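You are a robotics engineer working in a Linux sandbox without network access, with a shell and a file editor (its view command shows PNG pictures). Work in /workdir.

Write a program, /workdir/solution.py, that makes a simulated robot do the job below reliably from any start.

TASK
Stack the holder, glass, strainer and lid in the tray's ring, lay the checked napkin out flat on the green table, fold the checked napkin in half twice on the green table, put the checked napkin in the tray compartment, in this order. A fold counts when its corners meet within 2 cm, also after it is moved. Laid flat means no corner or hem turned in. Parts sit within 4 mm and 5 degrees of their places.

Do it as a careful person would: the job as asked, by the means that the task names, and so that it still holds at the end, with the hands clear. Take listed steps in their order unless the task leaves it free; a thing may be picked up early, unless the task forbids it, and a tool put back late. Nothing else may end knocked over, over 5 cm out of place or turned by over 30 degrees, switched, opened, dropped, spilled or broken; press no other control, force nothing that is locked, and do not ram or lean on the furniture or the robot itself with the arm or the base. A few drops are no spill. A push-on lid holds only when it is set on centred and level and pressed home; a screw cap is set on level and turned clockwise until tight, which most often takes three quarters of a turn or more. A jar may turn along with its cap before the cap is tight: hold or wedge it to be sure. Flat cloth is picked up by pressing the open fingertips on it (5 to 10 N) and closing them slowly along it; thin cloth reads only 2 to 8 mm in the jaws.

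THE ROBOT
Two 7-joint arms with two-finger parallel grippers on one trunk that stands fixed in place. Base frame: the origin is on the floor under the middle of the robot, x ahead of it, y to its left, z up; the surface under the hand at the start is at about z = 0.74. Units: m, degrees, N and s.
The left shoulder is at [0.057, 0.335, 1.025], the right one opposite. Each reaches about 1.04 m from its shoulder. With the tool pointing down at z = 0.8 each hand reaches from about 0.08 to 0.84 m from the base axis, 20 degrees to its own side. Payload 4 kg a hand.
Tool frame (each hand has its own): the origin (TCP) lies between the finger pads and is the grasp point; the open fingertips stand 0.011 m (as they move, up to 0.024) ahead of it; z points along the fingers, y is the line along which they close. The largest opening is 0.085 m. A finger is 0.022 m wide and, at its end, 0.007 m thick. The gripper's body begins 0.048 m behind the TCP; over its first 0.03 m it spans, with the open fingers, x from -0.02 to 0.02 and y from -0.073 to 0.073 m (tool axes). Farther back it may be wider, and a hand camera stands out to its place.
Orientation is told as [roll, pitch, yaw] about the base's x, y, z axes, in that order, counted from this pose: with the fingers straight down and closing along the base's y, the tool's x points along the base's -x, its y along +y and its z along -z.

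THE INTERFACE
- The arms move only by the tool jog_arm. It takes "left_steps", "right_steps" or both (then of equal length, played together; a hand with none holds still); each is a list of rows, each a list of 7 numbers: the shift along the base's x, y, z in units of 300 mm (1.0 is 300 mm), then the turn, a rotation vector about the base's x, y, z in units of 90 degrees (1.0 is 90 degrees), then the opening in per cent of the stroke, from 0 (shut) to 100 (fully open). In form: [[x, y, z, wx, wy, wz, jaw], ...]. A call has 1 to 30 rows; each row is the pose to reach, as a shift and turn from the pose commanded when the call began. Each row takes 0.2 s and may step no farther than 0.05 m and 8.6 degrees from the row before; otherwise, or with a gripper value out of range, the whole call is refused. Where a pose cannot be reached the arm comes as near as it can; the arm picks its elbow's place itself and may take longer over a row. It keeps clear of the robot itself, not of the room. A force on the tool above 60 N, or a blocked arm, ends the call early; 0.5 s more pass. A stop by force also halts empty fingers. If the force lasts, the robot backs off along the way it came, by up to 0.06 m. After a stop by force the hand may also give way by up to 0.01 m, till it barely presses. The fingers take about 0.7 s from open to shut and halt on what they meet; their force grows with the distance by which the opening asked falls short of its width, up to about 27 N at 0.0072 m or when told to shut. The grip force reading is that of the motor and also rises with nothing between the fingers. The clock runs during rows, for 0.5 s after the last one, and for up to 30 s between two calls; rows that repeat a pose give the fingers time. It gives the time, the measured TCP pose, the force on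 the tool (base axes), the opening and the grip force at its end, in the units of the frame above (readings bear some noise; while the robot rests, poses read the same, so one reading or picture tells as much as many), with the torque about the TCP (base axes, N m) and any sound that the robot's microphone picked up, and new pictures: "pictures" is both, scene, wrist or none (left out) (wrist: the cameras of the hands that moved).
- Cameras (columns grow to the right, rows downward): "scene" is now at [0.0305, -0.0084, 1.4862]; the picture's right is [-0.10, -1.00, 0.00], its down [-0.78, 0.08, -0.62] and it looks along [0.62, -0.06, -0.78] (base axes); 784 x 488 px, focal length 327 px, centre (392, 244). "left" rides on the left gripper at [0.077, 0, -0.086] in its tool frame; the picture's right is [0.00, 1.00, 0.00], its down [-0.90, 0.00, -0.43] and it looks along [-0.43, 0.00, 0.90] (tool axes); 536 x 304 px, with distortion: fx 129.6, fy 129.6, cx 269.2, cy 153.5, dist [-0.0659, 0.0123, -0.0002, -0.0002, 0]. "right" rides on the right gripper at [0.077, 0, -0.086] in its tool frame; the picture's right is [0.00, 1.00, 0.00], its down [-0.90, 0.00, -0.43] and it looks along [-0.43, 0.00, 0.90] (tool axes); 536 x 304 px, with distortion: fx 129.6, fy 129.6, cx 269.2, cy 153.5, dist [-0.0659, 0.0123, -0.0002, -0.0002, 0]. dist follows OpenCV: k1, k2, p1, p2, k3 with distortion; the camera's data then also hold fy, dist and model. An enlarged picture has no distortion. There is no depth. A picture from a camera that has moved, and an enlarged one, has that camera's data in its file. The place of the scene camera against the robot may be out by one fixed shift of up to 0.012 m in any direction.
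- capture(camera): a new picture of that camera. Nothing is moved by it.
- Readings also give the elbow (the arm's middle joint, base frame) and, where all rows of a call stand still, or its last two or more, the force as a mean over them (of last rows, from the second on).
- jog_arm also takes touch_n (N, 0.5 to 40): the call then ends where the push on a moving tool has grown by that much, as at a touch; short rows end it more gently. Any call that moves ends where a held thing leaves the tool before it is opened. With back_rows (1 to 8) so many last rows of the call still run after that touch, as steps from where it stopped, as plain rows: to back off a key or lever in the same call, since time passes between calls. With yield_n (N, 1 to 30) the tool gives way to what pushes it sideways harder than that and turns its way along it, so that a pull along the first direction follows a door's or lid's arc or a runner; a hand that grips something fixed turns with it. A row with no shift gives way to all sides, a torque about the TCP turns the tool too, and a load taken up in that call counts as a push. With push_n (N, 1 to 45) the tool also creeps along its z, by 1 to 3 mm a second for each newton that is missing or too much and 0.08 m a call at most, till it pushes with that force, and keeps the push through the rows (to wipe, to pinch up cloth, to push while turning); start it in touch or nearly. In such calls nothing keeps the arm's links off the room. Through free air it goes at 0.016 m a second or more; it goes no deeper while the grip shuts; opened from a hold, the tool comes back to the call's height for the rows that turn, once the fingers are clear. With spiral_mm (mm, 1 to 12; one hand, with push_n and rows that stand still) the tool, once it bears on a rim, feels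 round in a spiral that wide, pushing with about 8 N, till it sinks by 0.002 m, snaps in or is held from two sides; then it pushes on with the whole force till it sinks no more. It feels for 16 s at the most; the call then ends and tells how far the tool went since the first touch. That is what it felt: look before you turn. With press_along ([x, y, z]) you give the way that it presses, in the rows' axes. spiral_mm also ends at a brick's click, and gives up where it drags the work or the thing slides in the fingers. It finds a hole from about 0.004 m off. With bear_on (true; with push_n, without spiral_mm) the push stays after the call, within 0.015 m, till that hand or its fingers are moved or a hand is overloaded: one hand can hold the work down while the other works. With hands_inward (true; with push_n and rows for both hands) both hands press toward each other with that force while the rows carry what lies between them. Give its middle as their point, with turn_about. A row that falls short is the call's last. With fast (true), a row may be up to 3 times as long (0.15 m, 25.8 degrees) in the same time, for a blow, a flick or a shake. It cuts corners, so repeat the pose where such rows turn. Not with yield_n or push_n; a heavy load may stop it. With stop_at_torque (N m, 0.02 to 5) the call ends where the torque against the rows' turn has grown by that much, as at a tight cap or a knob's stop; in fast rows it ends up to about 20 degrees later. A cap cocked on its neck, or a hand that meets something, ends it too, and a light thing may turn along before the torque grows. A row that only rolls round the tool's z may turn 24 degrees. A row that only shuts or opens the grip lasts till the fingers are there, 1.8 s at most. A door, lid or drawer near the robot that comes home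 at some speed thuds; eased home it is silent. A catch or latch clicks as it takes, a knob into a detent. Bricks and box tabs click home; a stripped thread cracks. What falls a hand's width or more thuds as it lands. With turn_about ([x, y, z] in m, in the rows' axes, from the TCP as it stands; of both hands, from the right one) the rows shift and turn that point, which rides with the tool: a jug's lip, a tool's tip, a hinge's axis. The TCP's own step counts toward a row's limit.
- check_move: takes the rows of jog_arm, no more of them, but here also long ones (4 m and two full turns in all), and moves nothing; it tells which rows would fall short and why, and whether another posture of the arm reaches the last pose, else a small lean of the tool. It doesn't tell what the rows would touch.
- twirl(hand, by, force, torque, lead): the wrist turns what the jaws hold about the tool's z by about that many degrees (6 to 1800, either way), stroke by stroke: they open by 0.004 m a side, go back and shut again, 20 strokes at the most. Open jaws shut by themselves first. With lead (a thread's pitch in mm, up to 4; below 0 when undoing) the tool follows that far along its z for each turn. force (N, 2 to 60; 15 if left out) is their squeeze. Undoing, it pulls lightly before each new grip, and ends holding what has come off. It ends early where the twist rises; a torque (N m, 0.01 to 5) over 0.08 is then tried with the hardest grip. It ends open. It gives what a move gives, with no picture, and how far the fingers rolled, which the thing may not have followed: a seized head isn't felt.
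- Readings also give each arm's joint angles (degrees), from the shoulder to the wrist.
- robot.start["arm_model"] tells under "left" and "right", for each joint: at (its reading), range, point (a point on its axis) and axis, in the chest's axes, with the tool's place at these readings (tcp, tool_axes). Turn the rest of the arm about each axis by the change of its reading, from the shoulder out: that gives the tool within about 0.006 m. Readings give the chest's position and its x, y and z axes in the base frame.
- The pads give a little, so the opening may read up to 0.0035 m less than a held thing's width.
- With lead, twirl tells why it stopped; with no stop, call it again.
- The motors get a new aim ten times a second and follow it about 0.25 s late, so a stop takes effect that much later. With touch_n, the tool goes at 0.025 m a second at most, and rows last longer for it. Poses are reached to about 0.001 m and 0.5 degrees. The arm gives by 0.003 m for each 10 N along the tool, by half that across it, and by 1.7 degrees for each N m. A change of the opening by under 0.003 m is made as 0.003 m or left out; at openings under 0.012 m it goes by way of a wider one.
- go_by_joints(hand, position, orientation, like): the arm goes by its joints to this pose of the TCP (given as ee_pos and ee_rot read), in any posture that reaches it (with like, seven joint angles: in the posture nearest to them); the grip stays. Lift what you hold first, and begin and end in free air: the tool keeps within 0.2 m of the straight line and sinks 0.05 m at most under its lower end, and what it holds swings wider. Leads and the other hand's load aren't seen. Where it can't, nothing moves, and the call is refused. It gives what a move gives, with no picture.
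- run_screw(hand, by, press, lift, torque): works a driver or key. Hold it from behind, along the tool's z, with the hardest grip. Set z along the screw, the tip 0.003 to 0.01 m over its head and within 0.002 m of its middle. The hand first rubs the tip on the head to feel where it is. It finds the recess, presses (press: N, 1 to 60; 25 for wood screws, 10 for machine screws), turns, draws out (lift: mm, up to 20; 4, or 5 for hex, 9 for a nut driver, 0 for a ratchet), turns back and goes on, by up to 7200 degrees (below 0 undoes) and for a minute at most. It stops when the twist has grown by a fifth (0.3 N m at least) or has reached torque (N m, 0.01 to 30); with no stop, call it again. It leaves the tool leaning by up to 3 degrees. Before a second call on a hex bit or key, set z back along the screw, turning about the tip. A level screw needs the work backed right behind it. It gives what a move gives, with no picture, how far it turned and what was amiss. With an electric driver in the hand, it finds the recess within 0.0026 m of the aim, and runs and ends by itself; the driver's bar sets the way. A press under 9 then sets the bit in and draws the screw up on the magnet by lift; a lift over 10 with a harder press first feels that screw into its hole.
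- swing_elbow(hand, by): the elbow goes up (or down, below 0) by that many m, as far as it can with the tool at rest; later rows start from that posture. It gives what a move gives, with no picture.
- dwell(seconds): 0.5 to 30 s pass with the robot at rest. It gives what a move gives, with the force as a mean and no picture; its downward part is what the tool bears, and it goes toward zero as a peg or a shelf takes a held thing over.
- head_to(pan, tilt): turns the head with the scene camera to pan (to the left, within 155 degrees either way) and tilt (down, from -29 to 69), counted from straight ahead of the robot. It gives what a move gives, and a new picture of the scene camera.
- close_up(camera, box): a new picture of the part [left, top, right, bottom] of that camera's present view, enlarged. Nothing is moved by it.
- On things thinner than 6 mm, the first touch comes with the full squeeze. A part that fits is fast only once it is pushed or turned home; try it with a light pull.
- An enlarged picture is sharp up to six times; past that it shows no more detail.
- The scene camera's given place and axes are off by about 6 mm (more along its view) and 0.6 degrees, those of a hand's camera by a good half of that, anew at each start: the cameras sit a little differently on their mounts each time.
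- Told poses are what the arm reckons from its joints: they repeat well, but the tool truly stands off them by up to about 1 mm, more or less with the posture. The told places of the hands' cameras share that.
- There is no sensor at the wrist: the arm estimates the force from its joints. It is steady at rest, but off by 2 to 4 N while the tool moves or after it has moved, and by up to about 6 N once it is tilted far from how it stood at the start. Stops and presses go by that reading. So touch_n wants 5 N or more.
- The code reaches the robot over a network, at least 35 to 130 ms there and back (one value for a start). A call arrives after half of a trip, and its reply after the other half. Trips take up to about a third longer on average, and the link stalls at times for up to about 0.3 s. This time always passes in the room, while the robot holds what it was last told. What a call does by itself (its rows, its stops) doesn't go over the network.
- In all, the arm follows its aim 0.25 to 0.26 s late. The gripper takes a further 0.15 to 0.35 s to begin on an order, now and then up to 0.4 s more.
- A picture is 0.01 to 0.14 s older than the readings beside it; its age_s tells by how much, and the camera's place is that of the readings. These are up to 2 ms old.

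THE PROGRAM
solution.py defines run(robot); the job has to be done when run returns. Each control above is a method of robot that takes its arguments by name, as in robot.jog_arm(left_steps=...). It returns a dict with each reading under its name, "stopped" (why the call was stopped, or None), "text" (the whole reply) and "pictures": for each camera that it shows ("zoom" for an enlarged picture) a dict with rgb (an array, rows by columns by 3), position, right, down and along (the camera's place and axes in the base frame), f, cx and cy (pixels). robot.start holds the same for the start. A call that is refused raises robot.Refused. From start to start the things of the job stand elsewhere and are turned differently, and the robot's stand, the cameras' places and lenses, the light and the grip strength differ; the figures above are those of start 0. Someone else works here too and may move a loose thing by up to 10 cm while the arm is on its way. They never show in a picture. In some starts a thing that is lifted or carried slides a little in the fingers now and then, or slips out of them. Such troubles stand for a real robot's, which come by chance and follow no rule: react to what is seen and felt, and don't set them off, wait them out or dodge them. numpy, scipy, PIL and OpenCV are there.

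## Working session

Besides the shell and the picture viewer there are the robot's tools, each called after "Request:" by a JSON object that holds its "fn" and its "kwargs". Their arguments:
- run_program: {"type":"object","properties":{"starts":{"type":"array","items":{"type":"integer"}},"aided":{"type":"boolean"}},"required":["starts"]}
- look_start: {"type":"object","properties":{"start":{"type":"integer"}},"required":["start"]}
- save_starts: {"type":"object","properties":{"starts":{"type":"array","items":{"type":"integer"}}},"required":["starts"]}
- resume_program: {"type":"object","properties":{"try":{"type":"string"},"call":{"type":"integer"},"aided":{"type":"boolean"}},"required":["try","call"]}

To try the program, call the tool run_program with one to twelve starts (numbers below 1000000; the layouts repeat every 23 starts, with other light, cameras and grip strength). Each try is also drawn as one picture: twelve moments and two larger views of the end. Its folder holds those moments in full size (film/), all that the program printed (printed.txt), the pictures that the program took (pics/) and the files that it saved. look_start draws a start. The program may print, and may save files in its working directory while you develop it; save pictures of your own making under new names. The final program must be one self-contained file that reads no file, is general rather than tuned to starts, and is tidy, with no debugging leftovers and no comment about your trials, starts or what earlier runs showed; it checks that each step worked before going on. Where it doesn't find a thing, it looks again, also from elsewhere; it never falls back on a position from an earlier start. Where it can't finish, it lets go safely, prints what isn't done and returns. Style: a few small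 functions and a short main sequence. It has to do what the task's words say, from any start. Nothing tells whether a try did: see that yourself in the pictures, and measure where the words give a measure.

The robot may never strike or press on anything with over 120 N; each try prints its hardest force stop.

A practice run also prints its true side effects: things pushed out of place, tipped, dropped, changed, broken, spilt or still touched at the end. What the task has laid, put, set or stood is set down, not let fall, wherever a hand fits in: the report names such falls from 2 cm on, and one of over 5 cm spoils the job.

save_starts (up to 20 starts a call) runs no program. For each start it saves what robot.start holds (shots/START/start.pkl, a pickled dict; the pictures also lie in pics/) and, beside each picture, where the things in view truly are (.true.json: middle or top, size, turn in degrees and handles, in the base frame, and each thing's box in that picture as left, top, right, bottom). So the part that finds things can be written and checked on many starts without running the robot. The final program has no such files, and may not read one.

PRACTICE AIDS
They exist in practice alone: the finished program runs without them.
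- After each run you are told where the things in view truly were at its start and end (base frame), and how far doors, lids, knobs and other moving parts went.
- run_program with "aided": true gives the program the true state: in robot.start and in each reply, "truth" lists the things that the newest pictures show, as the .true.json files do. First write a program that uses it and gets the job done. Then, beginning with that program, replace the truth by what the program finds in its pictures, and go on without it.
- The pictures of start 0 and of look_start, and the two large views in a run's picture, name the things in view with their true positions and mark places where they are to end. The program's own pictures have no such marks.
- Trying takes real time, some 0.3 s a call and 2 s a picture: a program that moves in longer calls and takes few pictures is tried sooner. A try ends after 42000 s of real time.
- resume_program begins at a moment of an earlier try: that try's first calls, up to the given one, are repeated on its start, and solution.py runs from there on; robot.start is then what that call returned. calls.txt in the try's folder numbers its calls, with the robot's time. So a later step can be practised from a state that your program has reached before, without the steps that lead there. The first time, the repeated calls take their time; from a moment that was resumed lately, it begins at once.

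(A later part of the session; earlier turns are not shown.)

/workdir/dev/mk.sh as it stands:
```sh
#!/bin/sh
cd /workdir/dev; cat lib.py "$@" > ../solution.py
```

View /tmp/a.png

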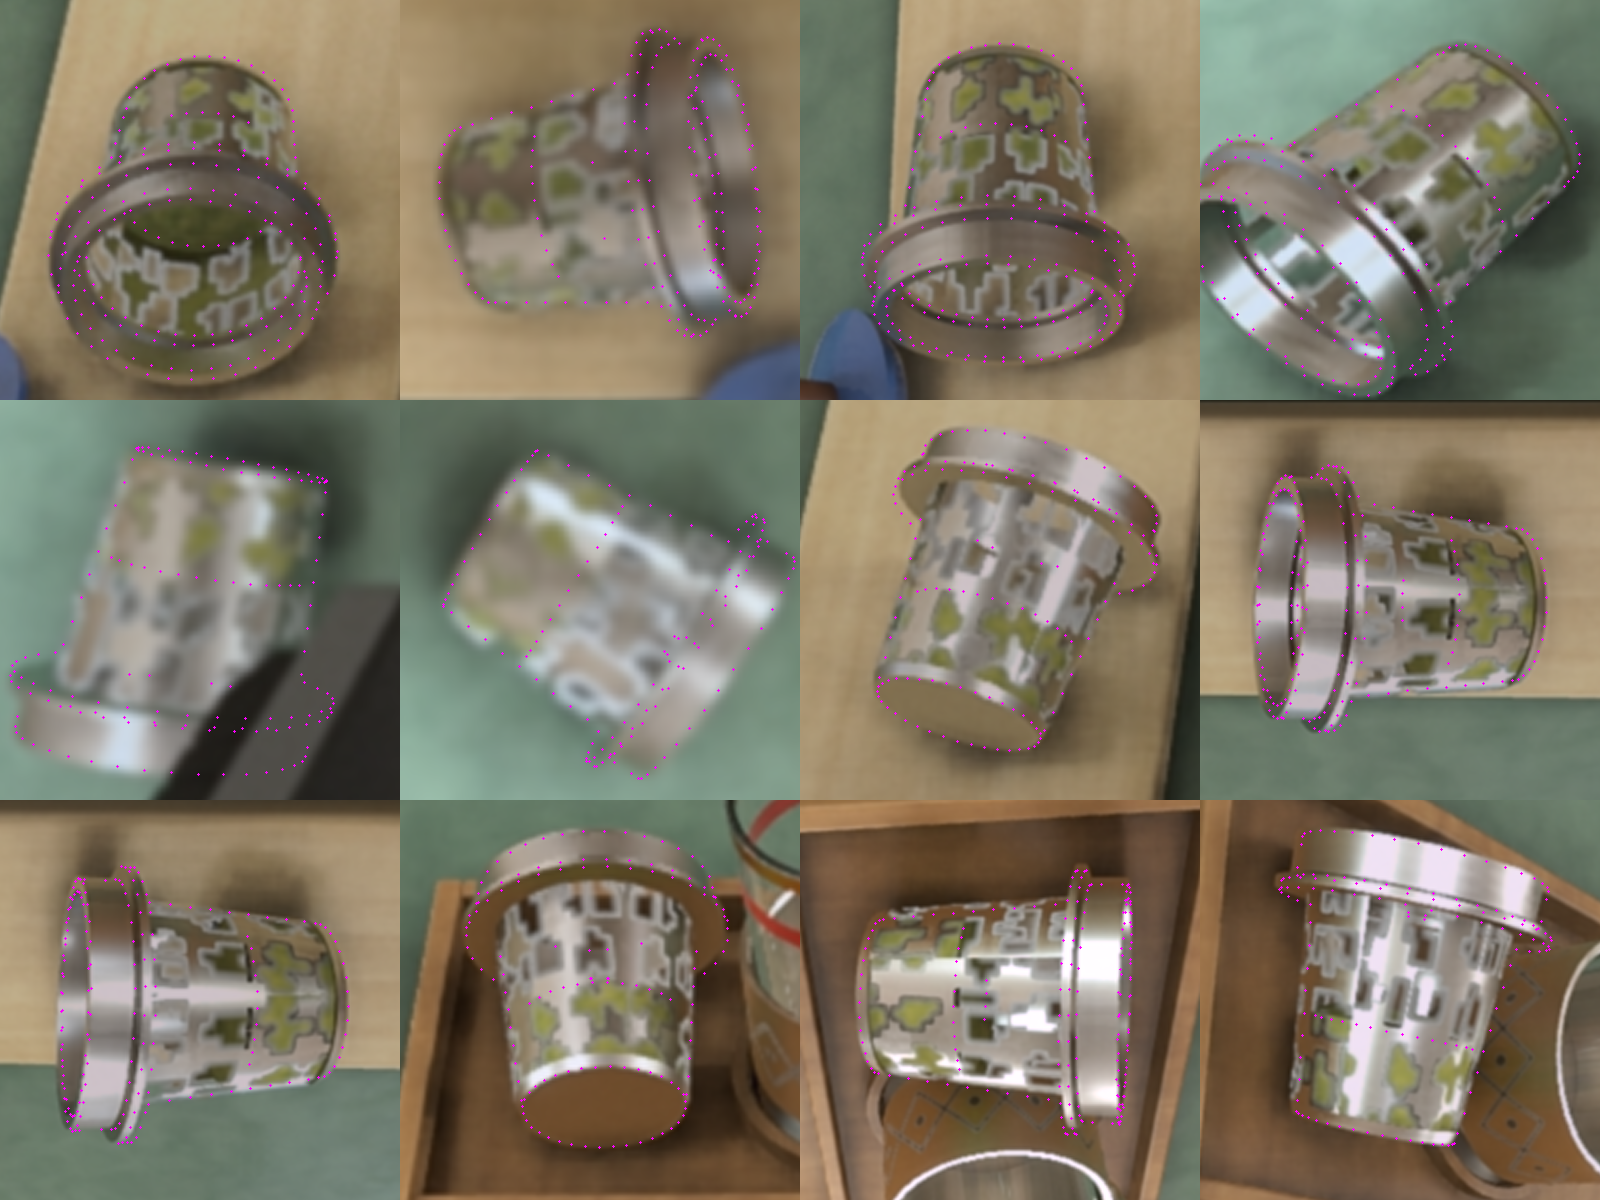

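```bash
cd /workdir/src && ls -la && cat ALL && wc -l *.py && cat mk.sh && cat core.py
```

```text
total 260
drwxr-xr-x 3 agent agent  4096 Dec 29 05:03 .
drwxr-xr-x 8 agent agent  4096 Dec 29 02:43 ..
-rw-r--r-- 1 agent agent    59 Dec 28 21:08 ALL
-rw-r--r-- 1 agent agent  8468 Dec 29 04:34 core.py
-rw-r--r-- 1 agent agent  8431 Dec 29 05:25 dbg.py
-rw-r--r-- 1 agent agent   941 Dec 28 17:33 dd.py
-rw-r--r-- 1 agent agent   797 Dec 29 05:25 ev.py
-rw-r--r-- 1 agent agent 14881 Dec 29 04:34 fold.py
-rw-r--r-- 1 agent agent  1263 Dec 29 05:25 lg.py
-rw-r--r-- 1 agent agent  1413 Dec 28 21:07 main.py
-rwxr-xr-x 1 agent agent   125 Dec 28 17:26 mk.sh
-rw-r--r-- 1 agent agent  3605 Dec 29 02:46 mock.py
-rw-r--r-- 1 agent agent   793 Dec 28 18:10 n7.py
-rw-r--r-- 1 agent agent   838 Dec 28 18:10 n8.py
-rw-r--r-- 1 agent agent  6539 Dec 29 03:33 napkin.py
drwxr-xr-x 2 agent agent  4096 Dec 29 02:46 old
-rw-r--r-- 1 agent agent 14657 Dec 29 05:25 parts.py
-rwxr-xr-x 1 agent agent   182 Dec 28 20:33 pp.sh
-rw-r--r-- 1 agent agent 14003 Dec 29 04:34 see.py
-rw-r--r-- 1 agent agent   646 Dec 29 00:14 sheet.py
-rw-r--r-- 1 agent agent 19250 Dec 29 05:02 stack.py
-rw-r--r-- 1 agent agent   827 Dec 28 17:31 t0.py
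-rw-r--r-- 1 agent agent   860 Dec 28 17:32 t1.py
-rw-r--r-- 1 agent agent   836 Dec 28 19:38 t10.py
-rw-r--r-- 1 agent agent   562 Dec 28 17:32 t2.py
-rw-r--r-- 1 agent agent  2348 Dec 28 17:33 t3.py
-rw-r--r-- 1 agent agent  1452 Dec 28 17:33 t4.py
-rw-r--r-- 1 agent agent  1422 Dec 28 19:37 t5.py
-rw-r--r-- 1 agent agent   721 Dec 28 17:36 t6.py
-rw-r--r-- 1 agent agent   361 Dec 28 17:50 t7.py
-rw-r--r-- 1 agent agent  2255 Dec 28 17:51 t8.py
-rw-r--r-- 1 agent agent   887 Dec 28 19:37 t9.py
-rw-r--r-- 1 agent agent  2304 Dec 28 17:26 x1.py
-rw-r--r-- 1 agent agent   333 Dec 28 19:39 x2.py
-rw-r--r-- 1 agent agent   377 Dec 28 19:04 x3.py
-rw-r--r-- 1 agent agent   272 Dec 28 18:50 x4.py
-rw-r--r-- 1 agent agent  1002 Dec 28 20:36 x5.py
-rw-r--r-- 1 agent agent  1606 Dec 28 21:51 x6.py
-rw-r--r-- 1 agent agent   716 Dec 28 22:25 x7.py
-rw-r--r-- 1 agent agent  1254 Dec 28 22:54 x8.py
-rw-r--r-- 1 agent agent    72 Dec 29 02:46 x9.py
-rw-r--r-- 1 agent agent   219 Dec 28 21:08 xc.py
-rw-r--r-- 1 agent agent  1175 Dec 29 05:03 xd.py
-rw-r--r-- 1 agent agent 13817 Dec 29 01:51 xv.py
core.py see.py parts.py stack.py napkin.py fold.py main.py
   218 core.py
   130 dbg.py
    16 dd.py
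    11 ev.py
   277 fold.py
    17 lg.py
    36 main.py
    43 mock.py
    13 n7.py
    12 n8.py
   130 napkin.py
   236 parts.py
   297 see.py
    11 sheet.py
   366 stack.py
    17 t0.py
    15 t1.py
    10 t10.py
    10 t2.py
    33 t3.py
    19 t4.py
    20 t5.py
    12 t6.py
     7 t7.py
    33 t8.py
    13 t9.py
    37 x1.py
     9 x2.py
     8 x3.py
     7 x4.py
    12 x5.py
    20 x6.py
    12 x7.py
    15 x8.py
     2 x9.py
     3 xc.py
    17 xd.py
   153 xv.py
  2297 total
#!/bin/sh
cd /workdir/src; cat "$@" > ../solution.py; python3 -c "import ast;ast.parse(open('/workdir/solution.py').read())"
from collections import namedtuple
from contextlib import suppress
from itertools import cycle, product

import cv2
import numpy as np
from scipy.ndimage import gaussian_filter1d
from scipy.optimize import least_squares
from scipy.spatial.transform import Rotation

HANDS = ("left", "right")
UP = np.array([0.0, 0.0, 1.0])
TABLE = 0.74
STROKE = 0.085
SHOULDER = {"left": np.array([0.057, 0.335, 1.025]), "right": np.array([0.057, -0.335, 1.025])}
FINGERS_DOWN = np.diag([-1.0, 1.0, -1.0])


class Trouble(Exception):
    """A step did not work out."""


class Slipped(Trouble):
    """What a hand held has left it."""


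# ---------------------------------------------------------------- geometry

def norm(v):
    return np.linalg.norm(v, axis=-1)


def unit(v):
    v = np.asarray(v, float)
    return v / (norm(v)[..., None] + 1e-12)


def level(v):
    return np.asarray(v, float) * [1, 1, 0]


def heading(v):
    return np.degrees(np.arctan2(v[1], v[0]))


def towards(degrees):
    return np.array([np.cos(np.radians(degrees)), np.sin(np.radians(degrees)), 0.0])


def leftward(way):
    return np.cross(UP, way)


def turn(axis, degrees):
    return Rotation.from_rotvec(unit(axis) * np.radians(degrees)).as_matrix()


def angle(a, b):
    return np.degrees(np.arccos(np.clip(unit(a) @ unit(b), -1, 1)))


def tool(yaw, pitch=0.0):
    """Tool axes: fingers down, turned by yaw, leaning to the camera's side by pitch."""
    return turn(UP, yaw) @ FINGERS_DOWN @ turn([0, 1, 0], pitch)


def bearing(hand, point):
    return heading(point - SHOULDER[hand])


def wrap(degrees):
    return (degrees + 180) % 360 - 180


def align(a, b):
    """The smallest turn that takes direction a to direction b."""
    return turn(np.cross(a, b), angle(a, b))


def yaw_of(axes):
    return heading(-(align(axes[:, 2], -UP) @ axes)[:, 0])


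def twist(hand, position, axes):
    """About how far the last joint stands from the middle of its range."""
    return wrap(bearing(hand, position) - 180 - yaw_of(axes))


def stretch(hand, position, axes):
    """Distance from shoulder to wrist."""
    return norm(position - 0.3095 * axes[:, 2] - SHOULDER[hand])


def reachable(hand, position, axes):
    return 0.255 < stretch(hand, position, axes) < 0.712 and abs(twist(hand, position, axes)) < 150


def fingertips(width):
    """How far the fingertips stand ahead of the TCP at this opening."""
    return 0.0245 - 0.0135 * (width / STROKE) ** 2.2


TIP = fingertips(0)


def within_reach(hand, tip, axes, hinge=None):
    """These axes, leaning from or to the shoulder as far as it takes to get the shut fingertips to tip."""
    hinge = -leftward(level(tip - SHOULDER[hand])) if hinge is None else hinge
    for lean in sorted(range(-20, 56), key=abs):
        leaning = turn(hinge, lean) @ axes
        if 0.275 < stretch(hand, tip - TIP * leaning[:, 2], leaning) < 0.703:
            return leaning
    return axes


def aloft(hand, point, axes, height):
    """The pose that has the fingertips at this height over point."""
    tip = level(point) + UP * height
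    axes = within_reach(hand, tip, axes)
    return tip - TIP * axes[:, 2], axes


# ---------------------------------------------------------------- arms

class Arms:
    """Moves the hands along straight lines and keeps the newest readings."""

    def __init__(self, robot):
        self.robot = robot
        self.state = robot.start
        self.jaw = {h: min(100.0, 100 * self.width(h) / STROKE) for h in HANDS}

    def pose(self, hand):
        axes = Rotation.from_euler("xyz", self.state[hand + "_ee_rot"], degrees=True).as_matrix()
        return np.array(self.state[hand + "_ee_pos"], float), axes @ FINGERS_DOWN

    def width(self, hand):
        return self.state[hand + "_gripper_width"]

    def wait(self, seconds):
        self.state = self.robot.dwell(seconds=seconds)

    def rows(self, paths, step, swing):
        """Cuts paths of (position, axes, jaw) into rows; None keeps a value."""
        now = {h: (*self.pose(h), self.jaw[h]) for h in paths}
        rows = {h: [] for h in paths}
        for points in zip(*paths.values()):
            goal = {h: [old if new is None else new for old, new in zip(now[h], (*p, None, None, None))]
                    for h, p in zip(paths, points)}
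            spin = {h: Rotation.from_matrix(goal[h][1] @ now[h][1].T).as_rotvec() for h in paths}
            need = max(max(norm(goal[h][0] - now[h][0]) / step, np.degrees(norm(spin[h])) / swing) for h in paths)
            count = max(1, int(np.ceil(need - 1e-6)))
            for h in paths:
                (p, axes, jaw), (p1, _, jaw1) = now[h], goal[h]
                rows[h] += [(p + t * (p1 - p), Rotation.from_rotvec(t * spin[h]).as_matrix() @ axes, jaw + t * (jaw1 - jaw))
                            for t in np.arange(1, count + 1) / count]
            now = goal
        return rows

    def go(self, paths, step=0.045, swing=8.0, **options):
        """Plays the paths of one or both hands together; tells why it stopped early, if it did."""
        rows = self.rows(paths, step, swing)
        while any(rows.values()):
            steps = {}
            for h in rows:
                p0, axes0 = self.pose(h)
                steps[h] = np.array([[*(p - p0) / 0.3, *Rotation.from_matrix(axes @ axes0.T).as_rotvec() / (np.pi / 2),
                                      np.clip(jaw, 0, 100)] for p, axes, jaw in rows[h][:30]])
            count = min(int(np.cumprod(norm(s[:, 3:6]) < 1.75).sum()) for s in steps.values())
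            self.state = self.robot.jog_arm(**{h + "_steps": s[:count].tolist() for h, s in steps.items()}, **options)
            for h in rows:
                self.jaw[h] = rows[h][count - 1][2]
                rows[h] = rows[h][count:]
            if "left the tool" in (self.state["stopped"] or ""):
                raise Slipped("what the hand held has slipped out")
            if self.state["stopped"] or "out of reach" in self.state["text"]:
                return self.state["stopped"] or "out of reach"
        return None

    def move(self, hand, position=None, axes=None, jaw=None, **options):
        return self.go({hand: [(position, axes, jaw)]}, **options)

    def arrived(self, hand, position, axes):
        p, now = self.pose(hand)
        return norm(p - position) < 0.005 and Rotation.from_matrix(axes @ now.T).magnitude() < 0.05

    def route(self, hand, position, axes, jaw):
        """A straight path that turns the hand the way round that its last joint allows."""
        p0, axes0 = self.pose(hand)
        joint = self.state[hand + "_joint angles"][6] * (1 if hand == "left" else -1)
        twist0 = joint + wrap(twist(hand, p0, axes0) - joint)
        spin = wrap(bearing(hand, position) - bearing(hand, p0)) - twist(hand, position, axes) + twist0
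        lean0, lean1 = (Rotation.from_matrix(align(-UP, a[:, 2])).as_rotvec() for a in (axes0, axes))
        count = int(max(norm(position - p0) / 0.044, (abs(spin) + np.degrees(norm(lean1 - lean0))) / 7.9)) + 1
        return [(p0 + t * (position - p0),
                 Rotation.from_rotvec(lean0 + t * (lean1 - lean0)).as_matrix() @ tool(yaw_of(axes0) + t * spin), jaw)
                for t in np.arange(1, count + 1) / count]

    def travel(self, goals, jaw=None):
        """Takes hands through free air to their (position, axes)."""
        paths = {h: self.route(h, *goal, jaw) for h, goal in goals.items()}
        count = max(map(len, paths.values()))
        self.go({h: path + path[-1:] * (count - len(path)) for h, path in paths.items()})
        for hand, (position, axes) in goals.items():
            if not self.arrived(hand, position, axes):
                self.go({hand: self.route(hand, position, axes, jaw)})
            if not self.arrived(hand, position, axes):
                self.change_posture(hand, position, axes)

    def change_posture(self, hand, position, axes):
        side = 1 if hand == "left" else -1
        like = [-side * bearing(hand, position), 35, 0, 80, 0, 65, side * twist(hand, position, axes)]
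        orientation = Rotation.from_matrix(axes @ FINGERS_DOWN).as_euler("xyz", degrees=True)
        try:
            self.state = self.robot.go_by_joints(hand=hand, position=position.tolist(),
                                                 orientation=orientation.tolist(), like=[float(q) for q in like])
        except self.robot.Refused:
            raise Trouble(f"the {hand} hand cannot get where it is needed") from None
```

```bash
cd /workdir/src && cat parts.py
```

```text
# ---------------------------------------------------------------- seeing the round parts

BOARD = TABLE + 0.012
FLOOR = TABLE + 0.006

# Where the fingers take a part: its width and height there, how far the tips go past that, and how far off they start.
Hold = namedtuple("Hold", "width height depth back")


class Shape:
    """A round part, given by points (radius, height over its foot) in mm: its profile, and the circles that show as edges.

    Walls are straight stretches of its outline. Along the circle cue it shows its colour, a range of (redness,
    blueness, brightness). It is stacked by its hold, with its foot at the height seat, and turned over by its waist.
    Fallen over, it rests at the tilts lying; let go at the tilts leave, it comes to stand or to lie on its side.
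    """

    def __init__(self, name, profile, circles, cue, colour, walls=(), clear=False, **facts):
        self.name, self.profile, self.cue, self.colour = name, np.array(profile) / 1000, cue[1] / 1000, np.float32(colour)
        self.radius, self.height = self.profile.max(0)
        self.__dict__.update(facts)
        solid = cv2.fillPoly(np.zeros((400, 200), np.uint8), [np.int32(4000 * self.profile + [0, 20])], int(not clear))
        self.solid = cv2.erode(solid, np.ones((5, 5))) > 0
        marks = [(r, h, a, 0.175 * r, 0) for r, h in circles for a in range(5, 360, 10)]
        marks += [(r, h, a, 0, 5) for low, high in walls for a in (-88, 88)
                  for r, h in np.linspace(low, high, round((high[1] - low[1]) / 5) + 1)]
        marks += [(*cue, a, 0, 0) for a in range(0, 360, 20)]
        r, h, a, around, upward = np.array(marks, float).T
        cos, sin = np.cos(np.radians(a)), np.sin(np.radians(a))
        self.marks = np.float32([r * cos / 1000, r * sin / 1000, h / 1000, np.ones_like(r)]).T
        self.tangents = np.float32([-sin * around, cos * around, upward, 0 * r]).T / 1000

    def lowest(self, axes):
        """Height of the lowest point over the middle of the foot, for these axes."""
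        slant = np.sqrt(np.maximum(0, 1 - axes[..., 2:] ** 2))
        return (self.profile[:, 1] * axes[..., 2:] - self.profile[:, 0] * slant).min(-1)

    def tint(self, view):
        """How well each pixel has this part's colour, from 0 to 1."""
        values = np.dstack([redness(view.image), blueness(view.image), np.log(view.image[..., 1])])
        return np.clip(np.minimum(values - self.colour[:, 0], self.colour[:, 1] - values).min(2) / 0.06 + 0.5, 0, 1)

    def weights(self, distance):
        """What share of the visible edges each mark stands for, seen from this far off at each of the ELEVATIONS."""
        eyes = distance * np.array([towards(e)[[0, 2, 1]] for e in ELEVATIONS]) + UP * self.height / 2
        rays = unit(eyes[:, None] - self.marks[:, :3])
        steps = 4000 * (self.marks[:, None, :3] + rays[:, :, None] * np.arange(0.002, 0.08, 0.001)[:, None])
        hidden = self.solid[np.int32(np.clip(steps[..., 2] + 20, 0, 399)), np.int32(np.minimum(norm(steps[..., :2]), 199))].any(2)
        length = norm(np.cross(self.tangents[:, :3], rays)) * ~hidden
        # Seen edge-on, the far half of a circle only repeats the near one.
        length *= np.where(self.marks[:, 0] < 0, np.minimum(1, np.abs(rays[..., 2]) / 0.3), 1)
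        return np.float32(length / (length.sum(1, keepdims=True) + 0.05))


ELEVATIONS = np.arange(-90, 91, 4)
RING = Shape("ring", [(33.5, 0), (38, 0), (38, 6), (33.5, 6)], [(33.5, 6), (38, 6)], (36, 6), [(0.35, 0.8), (-0.6, -0.1), (-9, 9)])
HOLDER = Shape("holder", [(0, 0), (33, 0), (31.5, 11), (32, 48.5), (29.4, 48.5), (29.4, 13.5), (0, 13.5)],
               [(32.2, 47.8), (29.4, 47), (33, 0.7), (33.3, 4.3), (32, 10.6), (29.2, 13.5), (26.7, 13.5)],
               (14, 42), [(0.17, 0.45), (-0.17, 0.1), (-0.9, 0.15)], walls=[((31.5, 13), (31.5, 44))],
               hold=Hold(0.065, 0.035, 0.013, 0.048), waist=Hold(0.064, 0.028, 0.013, 0.065),
               seat=0.0, lying=[90], leave=[30, 90, 108])
GLASS = Shape("glass", [(25, 0), (30.8, 85)], [(30.8, 84), (30.5, 78), (29.8, 64.2), (29.5, 58.7)],
              (29.6, 61.5), [(0.7, 9), (-0.25, 0.3), (-9, 9)], walls=[((26, 10), (30, 76))], clear=True,
              hold=Hold(0.062, 0.080, 0.014, 0.041), waist=Hold(0.059, 0.043, 0.008, 0.06),
              seat=0.0125, lying=[87], leave=[0, 87, 108])
STRAINER = Shape("strainer", [(0, 0), (19.5, 0), (24.5, 49), (32.3, 49), (32.3, 52), (29, 52), (29, 62), (25.8, 62), (25.8, 52),
                              (23, 52), (20.7, 23.5), (0, 23.5)],
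                 [(29, 61.7), (25.8, 61.8), (32.2, 51.4), (29, 52.8), (19.7, 0.5), (23.9, 52), (25.8, 53.2), (20.7, 23.5), (32.2, 49.3)],
                 (10, 30), [(0.05, 0.34), (-1.0, -0.3), (-9, 9)], walls=[((20, 3), (24, 44)), ((29, 55), (29, 60))],
                 hold=Hold(0.065, 0.051, 0.009, 0.042), waist=Hold(0.065, 0.051, 0.009, 0.065),
                 seat=0.047, lying=[76], leave=[0, 76, 108])
LID = Shape("lid", [(0, 0), (23, 0), (23, 7), (29.3, 7), (29.3, 9), (7.3, 14), (7.8, 28), (0, 28)],
            [(29.3, 9), (7.8, 26.7), (7.3, 14), (23, 0)], (20, 12), [(-9, 0.15), (0.38, 9), (-9, 9)],
            hold=Hold(0.016, 0.024, 0.006, 0.032), waist=Hold(0.0586, 0.009, 0.006, 0.04),
            seat=0.1025, lying=[140], leave=[62])
PARTS = (HOLDER, GLASS, STRAINER, LID)
HANDLE = np.array([(34, 46), (42, 53), (49, 55), (56, 46), (55, 38), (46, 20), (34, 19)]) / 1000


class Sighting:
    """A part where it was seen."""

    def __init__(self, shape, foot, axis, score=1.0, handle=None):
        self.shape, self.foot, self.axis, self.score, self.handle = shape, foot, axis, score, handle
        self.top = foot + axis * shape.height
        self.middle = foot + axis * shape.height / 2

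    def near(self, other):
        return norm(self.middle - other.middle) < 0.003 and angle(self.axis, other.axis) < 6

    def handle_gap(self, points):
        if self.handle is None:
            return 1.0
        return norm(points[:, None] - handle_points(self.foot, self.axis, self.handle)[::2]).min() - 0.003

    def gap(self, points):
        """Distance from the nearest of these points to the part."""
        along = (points - self.middle) @ self.axis
        aside = norm(points - self.middle - along[:, None] * self.axis) - self.shape.radius
        return min(np.maximum(np.abs(along) - self.shape.height / 2, aside).min(), self.handle_gap(points))


def edge_field(view, near):
    """Which way the edges run at each pixel, as a doubled angle."""
    scale = view.scale(near)
    image = cv2.GaussianBlur(np.log(view.image), (0, 0), max(0.3, 0.0003 * scale))
    gx, gy = (cv2.Sobel(image, -1, *d) * np.float32(scale / 8000) for d in ((1, 0), (0, 1)))
    xx, yy, xy = (gx * gx).sum(2), (gy * gy).sum(2), (gx * gy).sum(2)
    return np.dstack([yy - xx, -2 * xy]) / ((xx + yy + 0.004) ** 0.8)[..., None]


def along_edges(found, tx, ty):
    return (found[..., 0] * (tx * tx - ty * ty) + found[..., 1] * 2 * tx * ty) / (tx * tx + ty * ty + 1e-14)


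def agreement(shape, view, field, weights, feet, axes, every=1):
    """How well the shape's edges and colour match the picture, for many poses at once, by every so many marks."""
    foot, axis = np.float32((feet - view.position) @ view.axes), np.float32(axes @ view.axes)
    aside = (foot * axis).sum(1, keepdims=True) * axis - foot
    frame = np.stack([unit(aside), np.cross(axis, unit(aside)), axis, foot], 1).astype(np.float32)
    p, t = shape.marks[::every] @ frame, shape.tangents[::every] @ frame
    flat = p[..., :2] / p[..., 2:]
    found = np.nan_to_num(view.sample(view.middle + view.f * flat, field))
    match = along_edges(found, t[..., 0] - flat[..., 0] * t[..., 2], t[..., 1] - flat[..., 1] * t[..., 2])
    elevation = np.degrees(np.arctan2(-(foot * axis).sum(1) - shape.height / 2, norm(aside)))
    edges = every * (match * weights[np.int32((elevation + 92) / 4), ::every]).sum(1)
    return 0.8 * edges + 0.2 * found[:, ~shape.tangents[::every].any(1), 2].mean(1)


def refine(shape, views, feet, axes, cost, shift=np.eye(3), swivel=np.eye(3), trust=50):
    """Searches on from the given poses for the best match less cost. Rows of shift and swivel scale its steps.

    With trust over 50 the score leans to the better view, as the other one may be blocked.
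    """
    random = np.random.default_rng(0)
    middle, near = shape.height * 0.75, feet.mean(0)
    sharp = [np.dstack([edge_field(view, near), shape.tint(view)]) for view in views]
    weights = [shape.weights(norm(near + middle * axes.mean(0) - view.position)) for view in views]
    for blur, keep, rounds, every in ((0.002, 400, 3, 3), (0.001, 100, 5, 1), (0.0005, 20, 6, 1)):
        fields = [cv2.GaussianBlur(field, (0, 0), blur * view.scale(near)) for view, field in zip(views, sharp)]
        for k in range(rounds):
            scores = np.hstack([[agreement(shape, *seen, feet[i:i + 2000], axes[i:i + 2000], every)
                                 for seen in zip(views, fields, weights)] for i in range(0, len(feet), 2000)])
            best = np.argsort(cost(feet, axes) - scores.mean(0))[:20000]
            # Of poses much alike only the best goes on, so that a false match cannot crowd out the true one.
            cells = np.round(np.hstack([feet[best] + middle * axes[best], shape.radius * axes[best]]) / (2500 * blur ** 2))
            best = best[np.sort(np.unique(cells, axis=0, return_index=True)[1])[:keep]]
            part = Sighting(shape, feet[best[0]], axes[best[0]], np.percentile(scores[:, best[0]], trust))
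            parents = np.resize(best, 2000)
            stride = blur * 0.7 ** k * (np.arange(2000) >= len(best))[:, None]
            centres = feet[parents] + middle * axes[parents] + stride * random.normal(size=(2000, len(shift))) @ shift
            spin = stride / shape.radius * random.normal(size=(2000, len(swivel))) @ swivel
            axes = unit(axes[parents] + np.cross(spin, axes[parents]))
            feet = centres - middle * axes
    if shape is HOLDER:
        part.handle = handle_way(views, part.foot, part.axis)
    return part


def handle_points(foot, axis, way):
    line = np.vstack([np.linspace(a, b, 4, endpoint=False) for a, b in zip(HANDLE, HANDLE[1:])])
    return foot + line @ np.array([way, axis])


def handle_way(views, foot, axis):
    """The direction in which the holder's handle stands off."""
    ways = np.array([align(UP, axis) @ towards(a) for a in range(0, 360, 3)])
    points = np.array([handle_points(foot, axis, way) for way in ways])
    score = 0
    for view in views:
        pixels, normals = view.across(points, unit(np.gradient(points, axis=1)))
        field = cv2.GaussianBlur(edge_field(view, foot), (0, 0), 0.002 * view.scale(foot))
        score = score + along_edges(np.nan_to_num(view.sample(pixels, field)), normals[..., 1], -normals[..., 0]).mean(1)
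    return ways[score.argmax()]


def scattered(part, shift, swivel, count=6000):
    """Poses about that of part. Rows of shift (m) and swivel (rad) give the scatter."""
    random = np.random.default_rng(1)
    axes = unit(part.axis + np.cross(random.normal(size=(count, len(swivel))) @ swivel, part.axis))
    return part.foot + part.shape.height * 0.75 * (part.axis - axes) + random.normal(size=(count, 3)) @ shift, axes


def measure(part, views, shift, swivel):
    """Where a part is that is expected at a pose, give or take the rows of shift (m) and swivel (rad)."""
    def cost(feet, axes):
        moved = feet - part.foot + part.shape.height * 0.75 * (axes - part.axis)
        return 0.005 * (norm(moved @ np.linalg.pinv(shift)) ** 2 + norm(np.cross(part.axis, axes) @ np.linalg.pinv(swivel)) ** 2)

    steps = [rows / np.maximum(norm(rows)[:, None], full) for rows, full in ((shift, 0.002), (swivel, 0.05))]
    return refine(part.shape, views, *scattered(part, shift, swivel), cost, *steps)


def colour_spots(shape, view, region, count):
    """The pixels about which most of the part's colour shows, among those over the region (a grid of points)."""
    pixels = view.project(region + UP * shape.cue)
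    amount = cv2.GaussianBlur(shape.tint(view), (0, 0), 0.8 * shape.radius * view.scale(region.mean((0, 1))))
    amount = np.nan_to_num(view.sample(pixels, amount))
    peaks = (amount >= cv2.dilate(amount, np.ones((7, 7)))) & (amount > 0.01)
    return pixels[peaks][np.argsort(-amount[peaks])[:count]]


def resting_poses(shape, view, pixel, rests, reach):
    """Poses of the part with its colour within reach of this pixel, for each of the rests (surface height, tilt)."""
    poses = [(z, turn(towards(way), tilt) @ UP) for z, tilt in rests
             for way in np.linspace(0, 360, max(1, int(48 * np.sin(np.radians(tilt)))), endpoint=False)]
    heights, axes = map(np.array, zip(*poses))
    feet = view.onto(pixel, (heights - shape.lowest(axes) + shape.cue * axes[:, 2])[:, None]) - shape.cue * axes
    shifts = plan_grid(0.003, 0, (-reach, -reach), (reach, reach)).reshape(-1, 3)
    shifts = shifts[norm(shifts) <= reach]
    return (feet[:, None] + shifts).reshape(-1, 3), np.repeat(axes, len(shifts), 0)


def spot(shape, views, around, half, last=None, others=()):
    """The best match for a part at rest within half (m) of around, or where it was last; clear of the others."""
    region = plan_grid(0.005, TABLE, around[:2] - half, around[:2] + half)
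    spots = [(view, pixel) for view in views for pixel in colour_spots(shape, view, region, 2 if last else 3)]
    others = [other for other in others if not last or norm(level(other.middle - last.middle)) > 0.04]
    highest = max(BOARD, last.foot[2] + shape.lowest(last.axis)) if last else BOARD

    def cost(feet, axes):
        low, middles = feet[:, 2] + shape.lowest(axes), feet + axes * shape.height / 2
        crowded = sum(norm(level(middles - other.middle)) < 0.04 for other in others)
        return 10 * np.maximum(0, np.maximum(TABLE - low, low - highest) - 0.001) + 0.3 * np.minimum(norm(level(axes)), 0.07) + crowded

    standing = [*product((TABLE, FLOOR, BOARD), [0]), *product([TABLE], (8, 16, 24, 32))]
    fallen = [*product((TABLE, FLOOR, BOARD), shape.lying), *product([TABLE + 0.003], (50, 68, 100))]
    best = Sighting(shape, around, UP, 0.0)
    for rests, reach in ((standing, 0.018), (fallen, 0.024)):
        poses = [resting_poses(shape, view, pixel, rests, reach) for view, pixel in spots]
        poses += [scattered(last, 0.004 * np.eye(3), 0.15 * np.eye(3))] if last else []
        if poses and best.score < 0.38:
            best = max(best, refine(shape, views, *map(np.vstack, zip(*poses)), cost, trust=70), key=lambda part: part.score)
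    return best
```

```bash
cd /workdir/src && cat see.py
```

```text
# ---------------------------------------------------------------- cameras

CAMERAS = ("scene", *HANDS)


class View:
    """A picture with its camera. Colours are scaled so that the table reads (1, 1, 1)."""

    def __init__(self, picture, green, fix=np.zeros(6)):
        image = (picture["rgb"].astype(np.float32) + 3) / np.float32(green)
        # Where red is overexposed, it is at least as strong as on white cloth.
        image[..., 0] = np.maximum(image[..., 0], 1.27 * image[..., 1] * (picture["rgb"][..., 0] > 250))
        image = cv2.GaussianBlur(image, (0, 0), 0.7)
        table = image[(np.abs(redness(image)) < 0.07) & (np.abs(blueness(image)) < 0.07)]
        self.image = image / (np.median(table[:, 1]) if len(table) > 500 else np.float32(1))
        self.told = np.array(picture["position"]), np.array([picture[k] for k in ("right", "down", "along")]).T
        self.f, self.middle = picture["f"], np.array([picture["cx"], picture["cy"]])
        self.correct(fix)

    def correct(self, fix):
        """Applies the error of the camera's mount: a shift and a turn in its own axes."""
        position, axes = self.told
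        self.fix = fix
        self.position = position + axes @ fix[:3]
        self.axes = axes @ Rotation.from_rotvec(fix[3:]).as_matrix()

    def scale(self, point):
        """Pixels to a metre at this point."""
        return self.f / norm(point - self.position)

    def project(self, points):
        q = (points - self.position) @ self.axes
        return self.middle + self.f * q[..., :2] / np.maximum(q[..., 2:], 1e-3)

    def onto(self, pixels, z):
        q = (pixels - self.middle) / self.f
        rays = q @ self.axes[:, :2].T + self.axes[:, 2]
        return self.position + rays * (z - self.position[2]) / rays[..., 2:]

    def sample(self, pixels, image=None):
        """Colours at these pixels; NaN outside the picture."""
        image = self.image if image is None else image
        flat = np.float32(pixels).reshape(-1, 2)
        grid = np.resize(flat, (len(flat) // 1024 + 1, 1024, 2))
        values = cv2.remap(image, grid, None, cv2.INTER_LINEAR, borderValue=(np.nan,) * 4)
        return values.reshape(-1, *image.shape[2:])[:len(flat)].reshape(pixels.shape[:-1] + image.shape[2:])

    def across(self, points, tangents):
        """Pixels of points on a line, and the line's normals in the picture."""
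        pixels = self.project(points)
        along = unit(self.project(points + 1e-4 * tangents) - pixels)
        return pixels, np.stack([-along[..., 1], along[..., 0]], -1)


class Eyes:
    """Takes enlarged pictures with the scene camera and the hands' cameras."""

    def __init__(self, robot, arms):
        self.robot, self.arms = robot, arms
        self.raw = dict(robot.start["pictures"])
        self.poses = {h: arms.pose(h) for h in HANDS}
        self.green = dict.fromkeys(CAMERAS)
        self.fix = dict.fromkeys(CAMERAS, np.zeros(6))

    def picture(self, camera, point=None, half=None):
        """The whole view, or the part that shows half (m) to every side of point."""
        raw = self.raw[camera]
        size = np.array(raw["rgb"].shape[1::-1])
        middle, span = size / 2, size / 2
        if point is not None:
            if camera in HANDS:
                (p0, axes0), (p, axes) = self.poses[camera], self.arms.pose(camera)
                point = p0 + axes0 @ axes.T @ (point - p)
            view = View(raw, (1, 1, 1), self.fix[camera])
            span = span * min(1, half * view.f / max(0.05, (point - view.position) @ view.axes[:, 2]) / span[1])
            middle = np.clip(view.project(point), span, size - span)
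        box = [int(round(v)) for v in (*(middle - span), *(middle + span))]
        return self.robot.close_up(camera=camera, box=box)["pictures"]["zoom"]

    def look(self, camera, point=None, half=None):
        picture = self.picture(camera, point, half)
        if self.green[camera] is None:
            self.green[camera] = table_green(picture if point is None else self.picture(camera))
        return View(picture, self.green[camera], self.fix[camera])

    def both(self, point, half=0.075):
        return [self.look("scene", point, half + 0.025), self.look("left", point, half)]

    def calibrate(self, hand):
        """Measures how a hand's camera sits on its mount; tells whether that worked."""
        position, axes = self.arms.pose(hand)
        fix = fit_fingers(View(self.picture(hand, position, 0.036), (128, 128, 128)), position, axes)
        if fix is not None:
            self.fix[hand] = fix
        return fix is not None

    def shift_scene(self, shift):
        """Corrects the scene camera's place by a shift in the base frame."""
        self.fix["scene"] = self.fix["scene"] + np.append(shift @ View(self.raw["scene"], (1, 1, 1)).axes, np.zeros(3))

    def turn_head(self, pan, tilt):
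        self.arms.state = self.robot.head_to(pan=pan, tilt=tilt)
        self.raw["scene"] = self.arms.state["pictures"]["scene"]


def redness(colour):
    return np.log(colour[..., 0] / colour[..., 1])


def blueness(colour):
    return np.log(colour[..., 2] / colour[..., 1])


def table_green(picture):
    """The commonest colour at table height in front of the robot. A hand's own fingers are left out."""
    view = View(picture, (1, 1, 1))
    upper = picture["rgb"][:int(0.55 * len(picture["rgb"]))] + np.float32(3)
    colours = view.sample(view.project(plan_grid(0.005)), upper).reshape(-1, 3)
    colours = colours[(colours[:, 1] > 45) & (redness(colours) < 0.05) & (blueness(colours) < -0.05)]
    if len(colours) < 300:
        raise Trouble("the green table is not in view")
    return np.median(colours, 0)


def plan_grid(cell, z=TABLE, low=(0.25, -0.8), high=(1.05, 0.8)):
    x, y = np.meshgrid(np.arange(low[0], high[0], cell), np.arange(low[1], high[1], cell), indexing="ij")
    return np.stack([x, y, np.full_like(x, z)], -1)


def peak(profiles, offsets):
    """Where each profile is highest, between its samples, and how high."""
    profiles = np.nan_to_num(profiles)
    best = profiles[:, 1:-1].argmax(1) + 1
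    a, b, c = (profiles[np.arange(len(best)), best + k] for k in (-1, 0, 1))
    shift = np.clip(0.5 * (a - c) / np.minimum(a - 2 * b + c, -1e-9), -1, 1)
    return offsets[best] + shift * (offsets[1] - offsets[0]), b


PAD_EDGES = np.array([[(9.5, 47, 10.2), (9.5, 43.5, 10.2)], [(5, 42.6, 11.5), (-5, 42.6, 11.5)],
                      [(-11, 42.6, 2), (-11, 42.6, -20)], [(11, 44.1, -20), (11, 44.1, 2)]]) / 1000


def fit_fingers(view, position, axes):
    """The error of a hand camera's mount, by the edges of the wide open fingers; None if they are not clear."""
    lines = position + np.concatenate([PAD_EDGES, PAD_EDGES[:, ::-1] * [1, -1, 1]]) @ axes.T
    points = np.linspace(lines[:, 0], lines[:, 1], 8, axis=1).reshape(-1, 3)
    normals = view.across(points, np.repeat(unit(lines[:, 1] - lines[:, 0]), 8, 0))[1]
    shifts = np.mgrid[-9:9:0.5, -9:9:0.5, -18:18].reshape(3, -1).T / 1000
    pixels, light = view.project(points - (shifts @ view.axes.T)[:, None]), np.log(view.image).mean(2)
    contrast = np.nan_to_num(view.sample(pixels + 2.5 * normals, light) - view.sample(pixels - 2.5 * normals, light))
    fix = np.append(shifts[np.clip(contrast, -0.5, 0.5).mean(1).argmax()], np.zeros(3))

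    def misfit(fix):
        view.correct(fix)
        errors = ((view.project(points) - found) * normals).sum(1) * (strength > 0.01)
        return np.append(errors, fix / [0.002, 0.002, 0.004, 0.005, 0.005, 0.005])

    offsets = np.arange(-3.5, 3.6, 0.5)
    for _ in range(3):
        view.correct(fix)
        pixels = view.project(points)
        colours = view.sample(pixels[:, None] + normals[:, None] * offsets[:, None])
        offset, strength = peak(norm(np.gradient(colours, axis=1)), offsets)
        found = pixels + normals * offset[:, None]
        fix = least_squares(misfit, fix, loss="soft_l1", x_scale=0.003).x
    return fix if np.mean((np.abs(misfit(fix)[:-6]) < 0.6) & (strength > 0.01)) > 0.6 else None


# ---------------------------------------------------------------- the tray

TRAY_SIZE = np.array([0.336, 0.236, 0.02])
RING_PLACE = np.array([0.11, 0, 0.006])
COMPARTMENT, COMPARTMENT_SIZE = np.array([-0.052, 0, 0]), np.array([0.22, 0.216, 1])


def spot_tray(view):
    """Rough (x, y, yaw) of a wooden rectangle with green all round it."""
    cell = 0.005
    grid = plan_grid(cell, TABLE + 0.01)
    red = np.nan_to_num(redness(view.sample(view.project(grid))), nan=0.3)
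    wood, green = np.float32(np.abs(red - 0.52) < 0.15), np.float32(np.abs(red) < 0.15)
    offsets = plan_grid(cell, 0, (-0.25, -0.25), (0.251, 0.251))
    best = 0, None
    for yaw in range(-90, 90, 3):
        out = (np.abs(offsets @ turn(UP, yaw)) - TRAY_SIZE / 2)[..., :2].max(-1)
        inside, around = np.float32((out < -0.005) & (out > -0.05)), np.float32((out > 0.008) & (out < 0.025))
        score = cv2.filter2D(wood, -1, inside / inside.sum()) * cv2.filter2D(green, -1, around / around.sum())
        if score.max() > best[0]:
            best = score.max(), np.array([*grid.reshape(-1, 3)[score.argmax(), :2], yaw])
    return best[1] if best[0] > 0.45 else None


def tray_outline(tray, view):
    """Points on the tray's outline as seen from this camera, in the tray's frame, with their outward directions."""
    eye = (view.position - [tray[0], tray[1], TABLE]) @ turn(UP, tray[2])
    points, outward = [], []
    for out in np.array([[1.0, 0, 0], [0, 1, 0], [-1, 0, 0], [0, -1, 0]]):
        side = np.cross(UP, out)
        reach, half = abs(out @ TRAY_SIZE) / 2, abs(side @ TRAY_SIZE) / 2 - 0.015
        height = 0 if eye @ out > reach else TRAY_SIZE[2]
        points += [out * reach + side * t + UP * height for t in np.linspace(-half, half, 40)]
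        outward += [out] * 40
    return np.array(points), np.array(outward)


def on_tray(tray, points):
    return points @ turn(UP, tray[2]).T + [tray[0], tray[1], TABLE]


def tray_edges(tray, view, reach):
    """Finds the step from wood to green within reach of the expected outline."""
    points, outward = tray_outline(tray, view)
    pixels, normals = view.across(on_tray(tray, points), leftward(outward) @ turn(UP, tray[2]).T)
    span = max(4.0, reach * view.scale(on_tray(tray, np.zeros(3))))
    offsets = np.arange(-span, span, 0.5)
    colour = view.sample(pixels[:, None] + normals[:, None] * offsets[:, None])
    beyond = view.sample(pixels[:, None] + normals[:, None] * (offsets[:, None] + 4))
    fall = -np.gradient(colour[..., 0] - colour[..., 1], axis=1) * (np.abs(redness(beyond)) < 0.17)
    offset, strength = peak(fall, offsets)
    good = strength > 0.02
    return points[good], (pixels + normals * offset[:, None])[good], normals[good]


def fit_tray(view, known=None):
    """The tray's (x, y, yaw) and the error of the camera's mount; None if the tray is not clear.

    With a known tray the mount is fitted to the tray's outline, otherwise the tray itself.
    """
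    guess = spot_tray(view)
    if guess is None:
        return None
    start = np.append(guess if known is None else known, view.fix)
    slack = np.array([0.05, 0.05, 10, 0, 0, 0, 0, 0, 0] if known is None else [0, 0, 0, 0.008, 0.008, 0.016, 0.008, 0.008, 0.008])
    guess[2] = start[2] + wrap(2 * (guess[2] - start[2])) / 2

    def misfit(change):
        x = start + slack * change
        view.correct(x[3:])
        return np.append(((view.project(on_tray(x, points)) - pixels) * normals).sum(1), change)

    change = np.zeros(9)
    for reach in (0.018, 0.006, 0.003, 0.003):
        points, pixels, normals = tray_edges(guess, view, reach)
        if len(points) < 50:
            return None
        change = least_squares(misfit, change, loss="soft_l1").x
        errors, guess = np.abs(misfit(change)), start + slack * change
    return (guess[:3], guess[3:]) if np.median(errors) < 1.0 and np.abs(change).max() < 4 else None


def tray_support(tray, view):
    """How many points of the tray's outline show where they should."""
    points, pixels, normals = tray_edges(tray, view, 0.004)
    return (np.abs(((view.project(on_tray(tray, points)) - pixels) * normals).sum(1)) < 1.5).sum()


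def tray_now(eyes, tray):
    """The tray's (x, y, yaw) if it shows clearly better in a new place nearby, else the known one."""
    view = eyes.look("scene", on_tray(tray, np.zeros(3)), 0.28)
    seen = fit_tray(view)
    if seen:
        change = np.append(seen[0][:2] - tray[:2], wrap(2 * (seen[0][2] - tray[2])) / 2)
        if norm(change[:2]) < 0.13 and abs(change[2]) < 35 and tray_support(tray + change, view) > tray_support(tray, view) + 30:
            return tray + change
    return tray


def measure_tray(arms, eyes):
    """Calibrates the hands' cameras, measures the tray with one of them and calibrates the scene camera by it."""
    rough = spot_tray(eyes.look("scene"))
    if rough is None:
        return None
    middle = on_tray(rough, np.zeros(3))
    scene = eyes.look("scene", middle, 0.22)
    yaw = -90 if arms.state["left_joint angles"][6] < 0 else -270
    arms.travel({"left": aloft("left", middle + 0.03 * towards(yaw), tool(yaw), 0.93),
                 "right": aloft("right", middle + [0, -0.5, 0], tool(-270), 0.9)}, jaw=100)
    close = all(eyes.calibrate(hand) for hand in HANDS) and fit_tray(eyes.look("left", middle, 0.2))
    both = close and fit_tray(scene, close[0])
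    if not both:
        return None
    tray, eyes.fix["scene"] = both
    return tray


def survey(arms, eyes):
    """Gives the tray's (x, y, yaw), looking again with the hands aside and the head turned if need be."""
    for pan in (0, 25, -25, 0):
        tray = measure_tray(arms, eyes)
        if tray is not None:
            return tray
        arms.travel({"left": (np.array([0.42, 0.55, 1.0]), tool(-90 if pan else -270)),
                     "right": (np.array([0.42, -0.55, 1.0]), tool(-255))})
        eyes.turn_head(pan, 50)
    raise Trouble("the tray is not to be seen")
```

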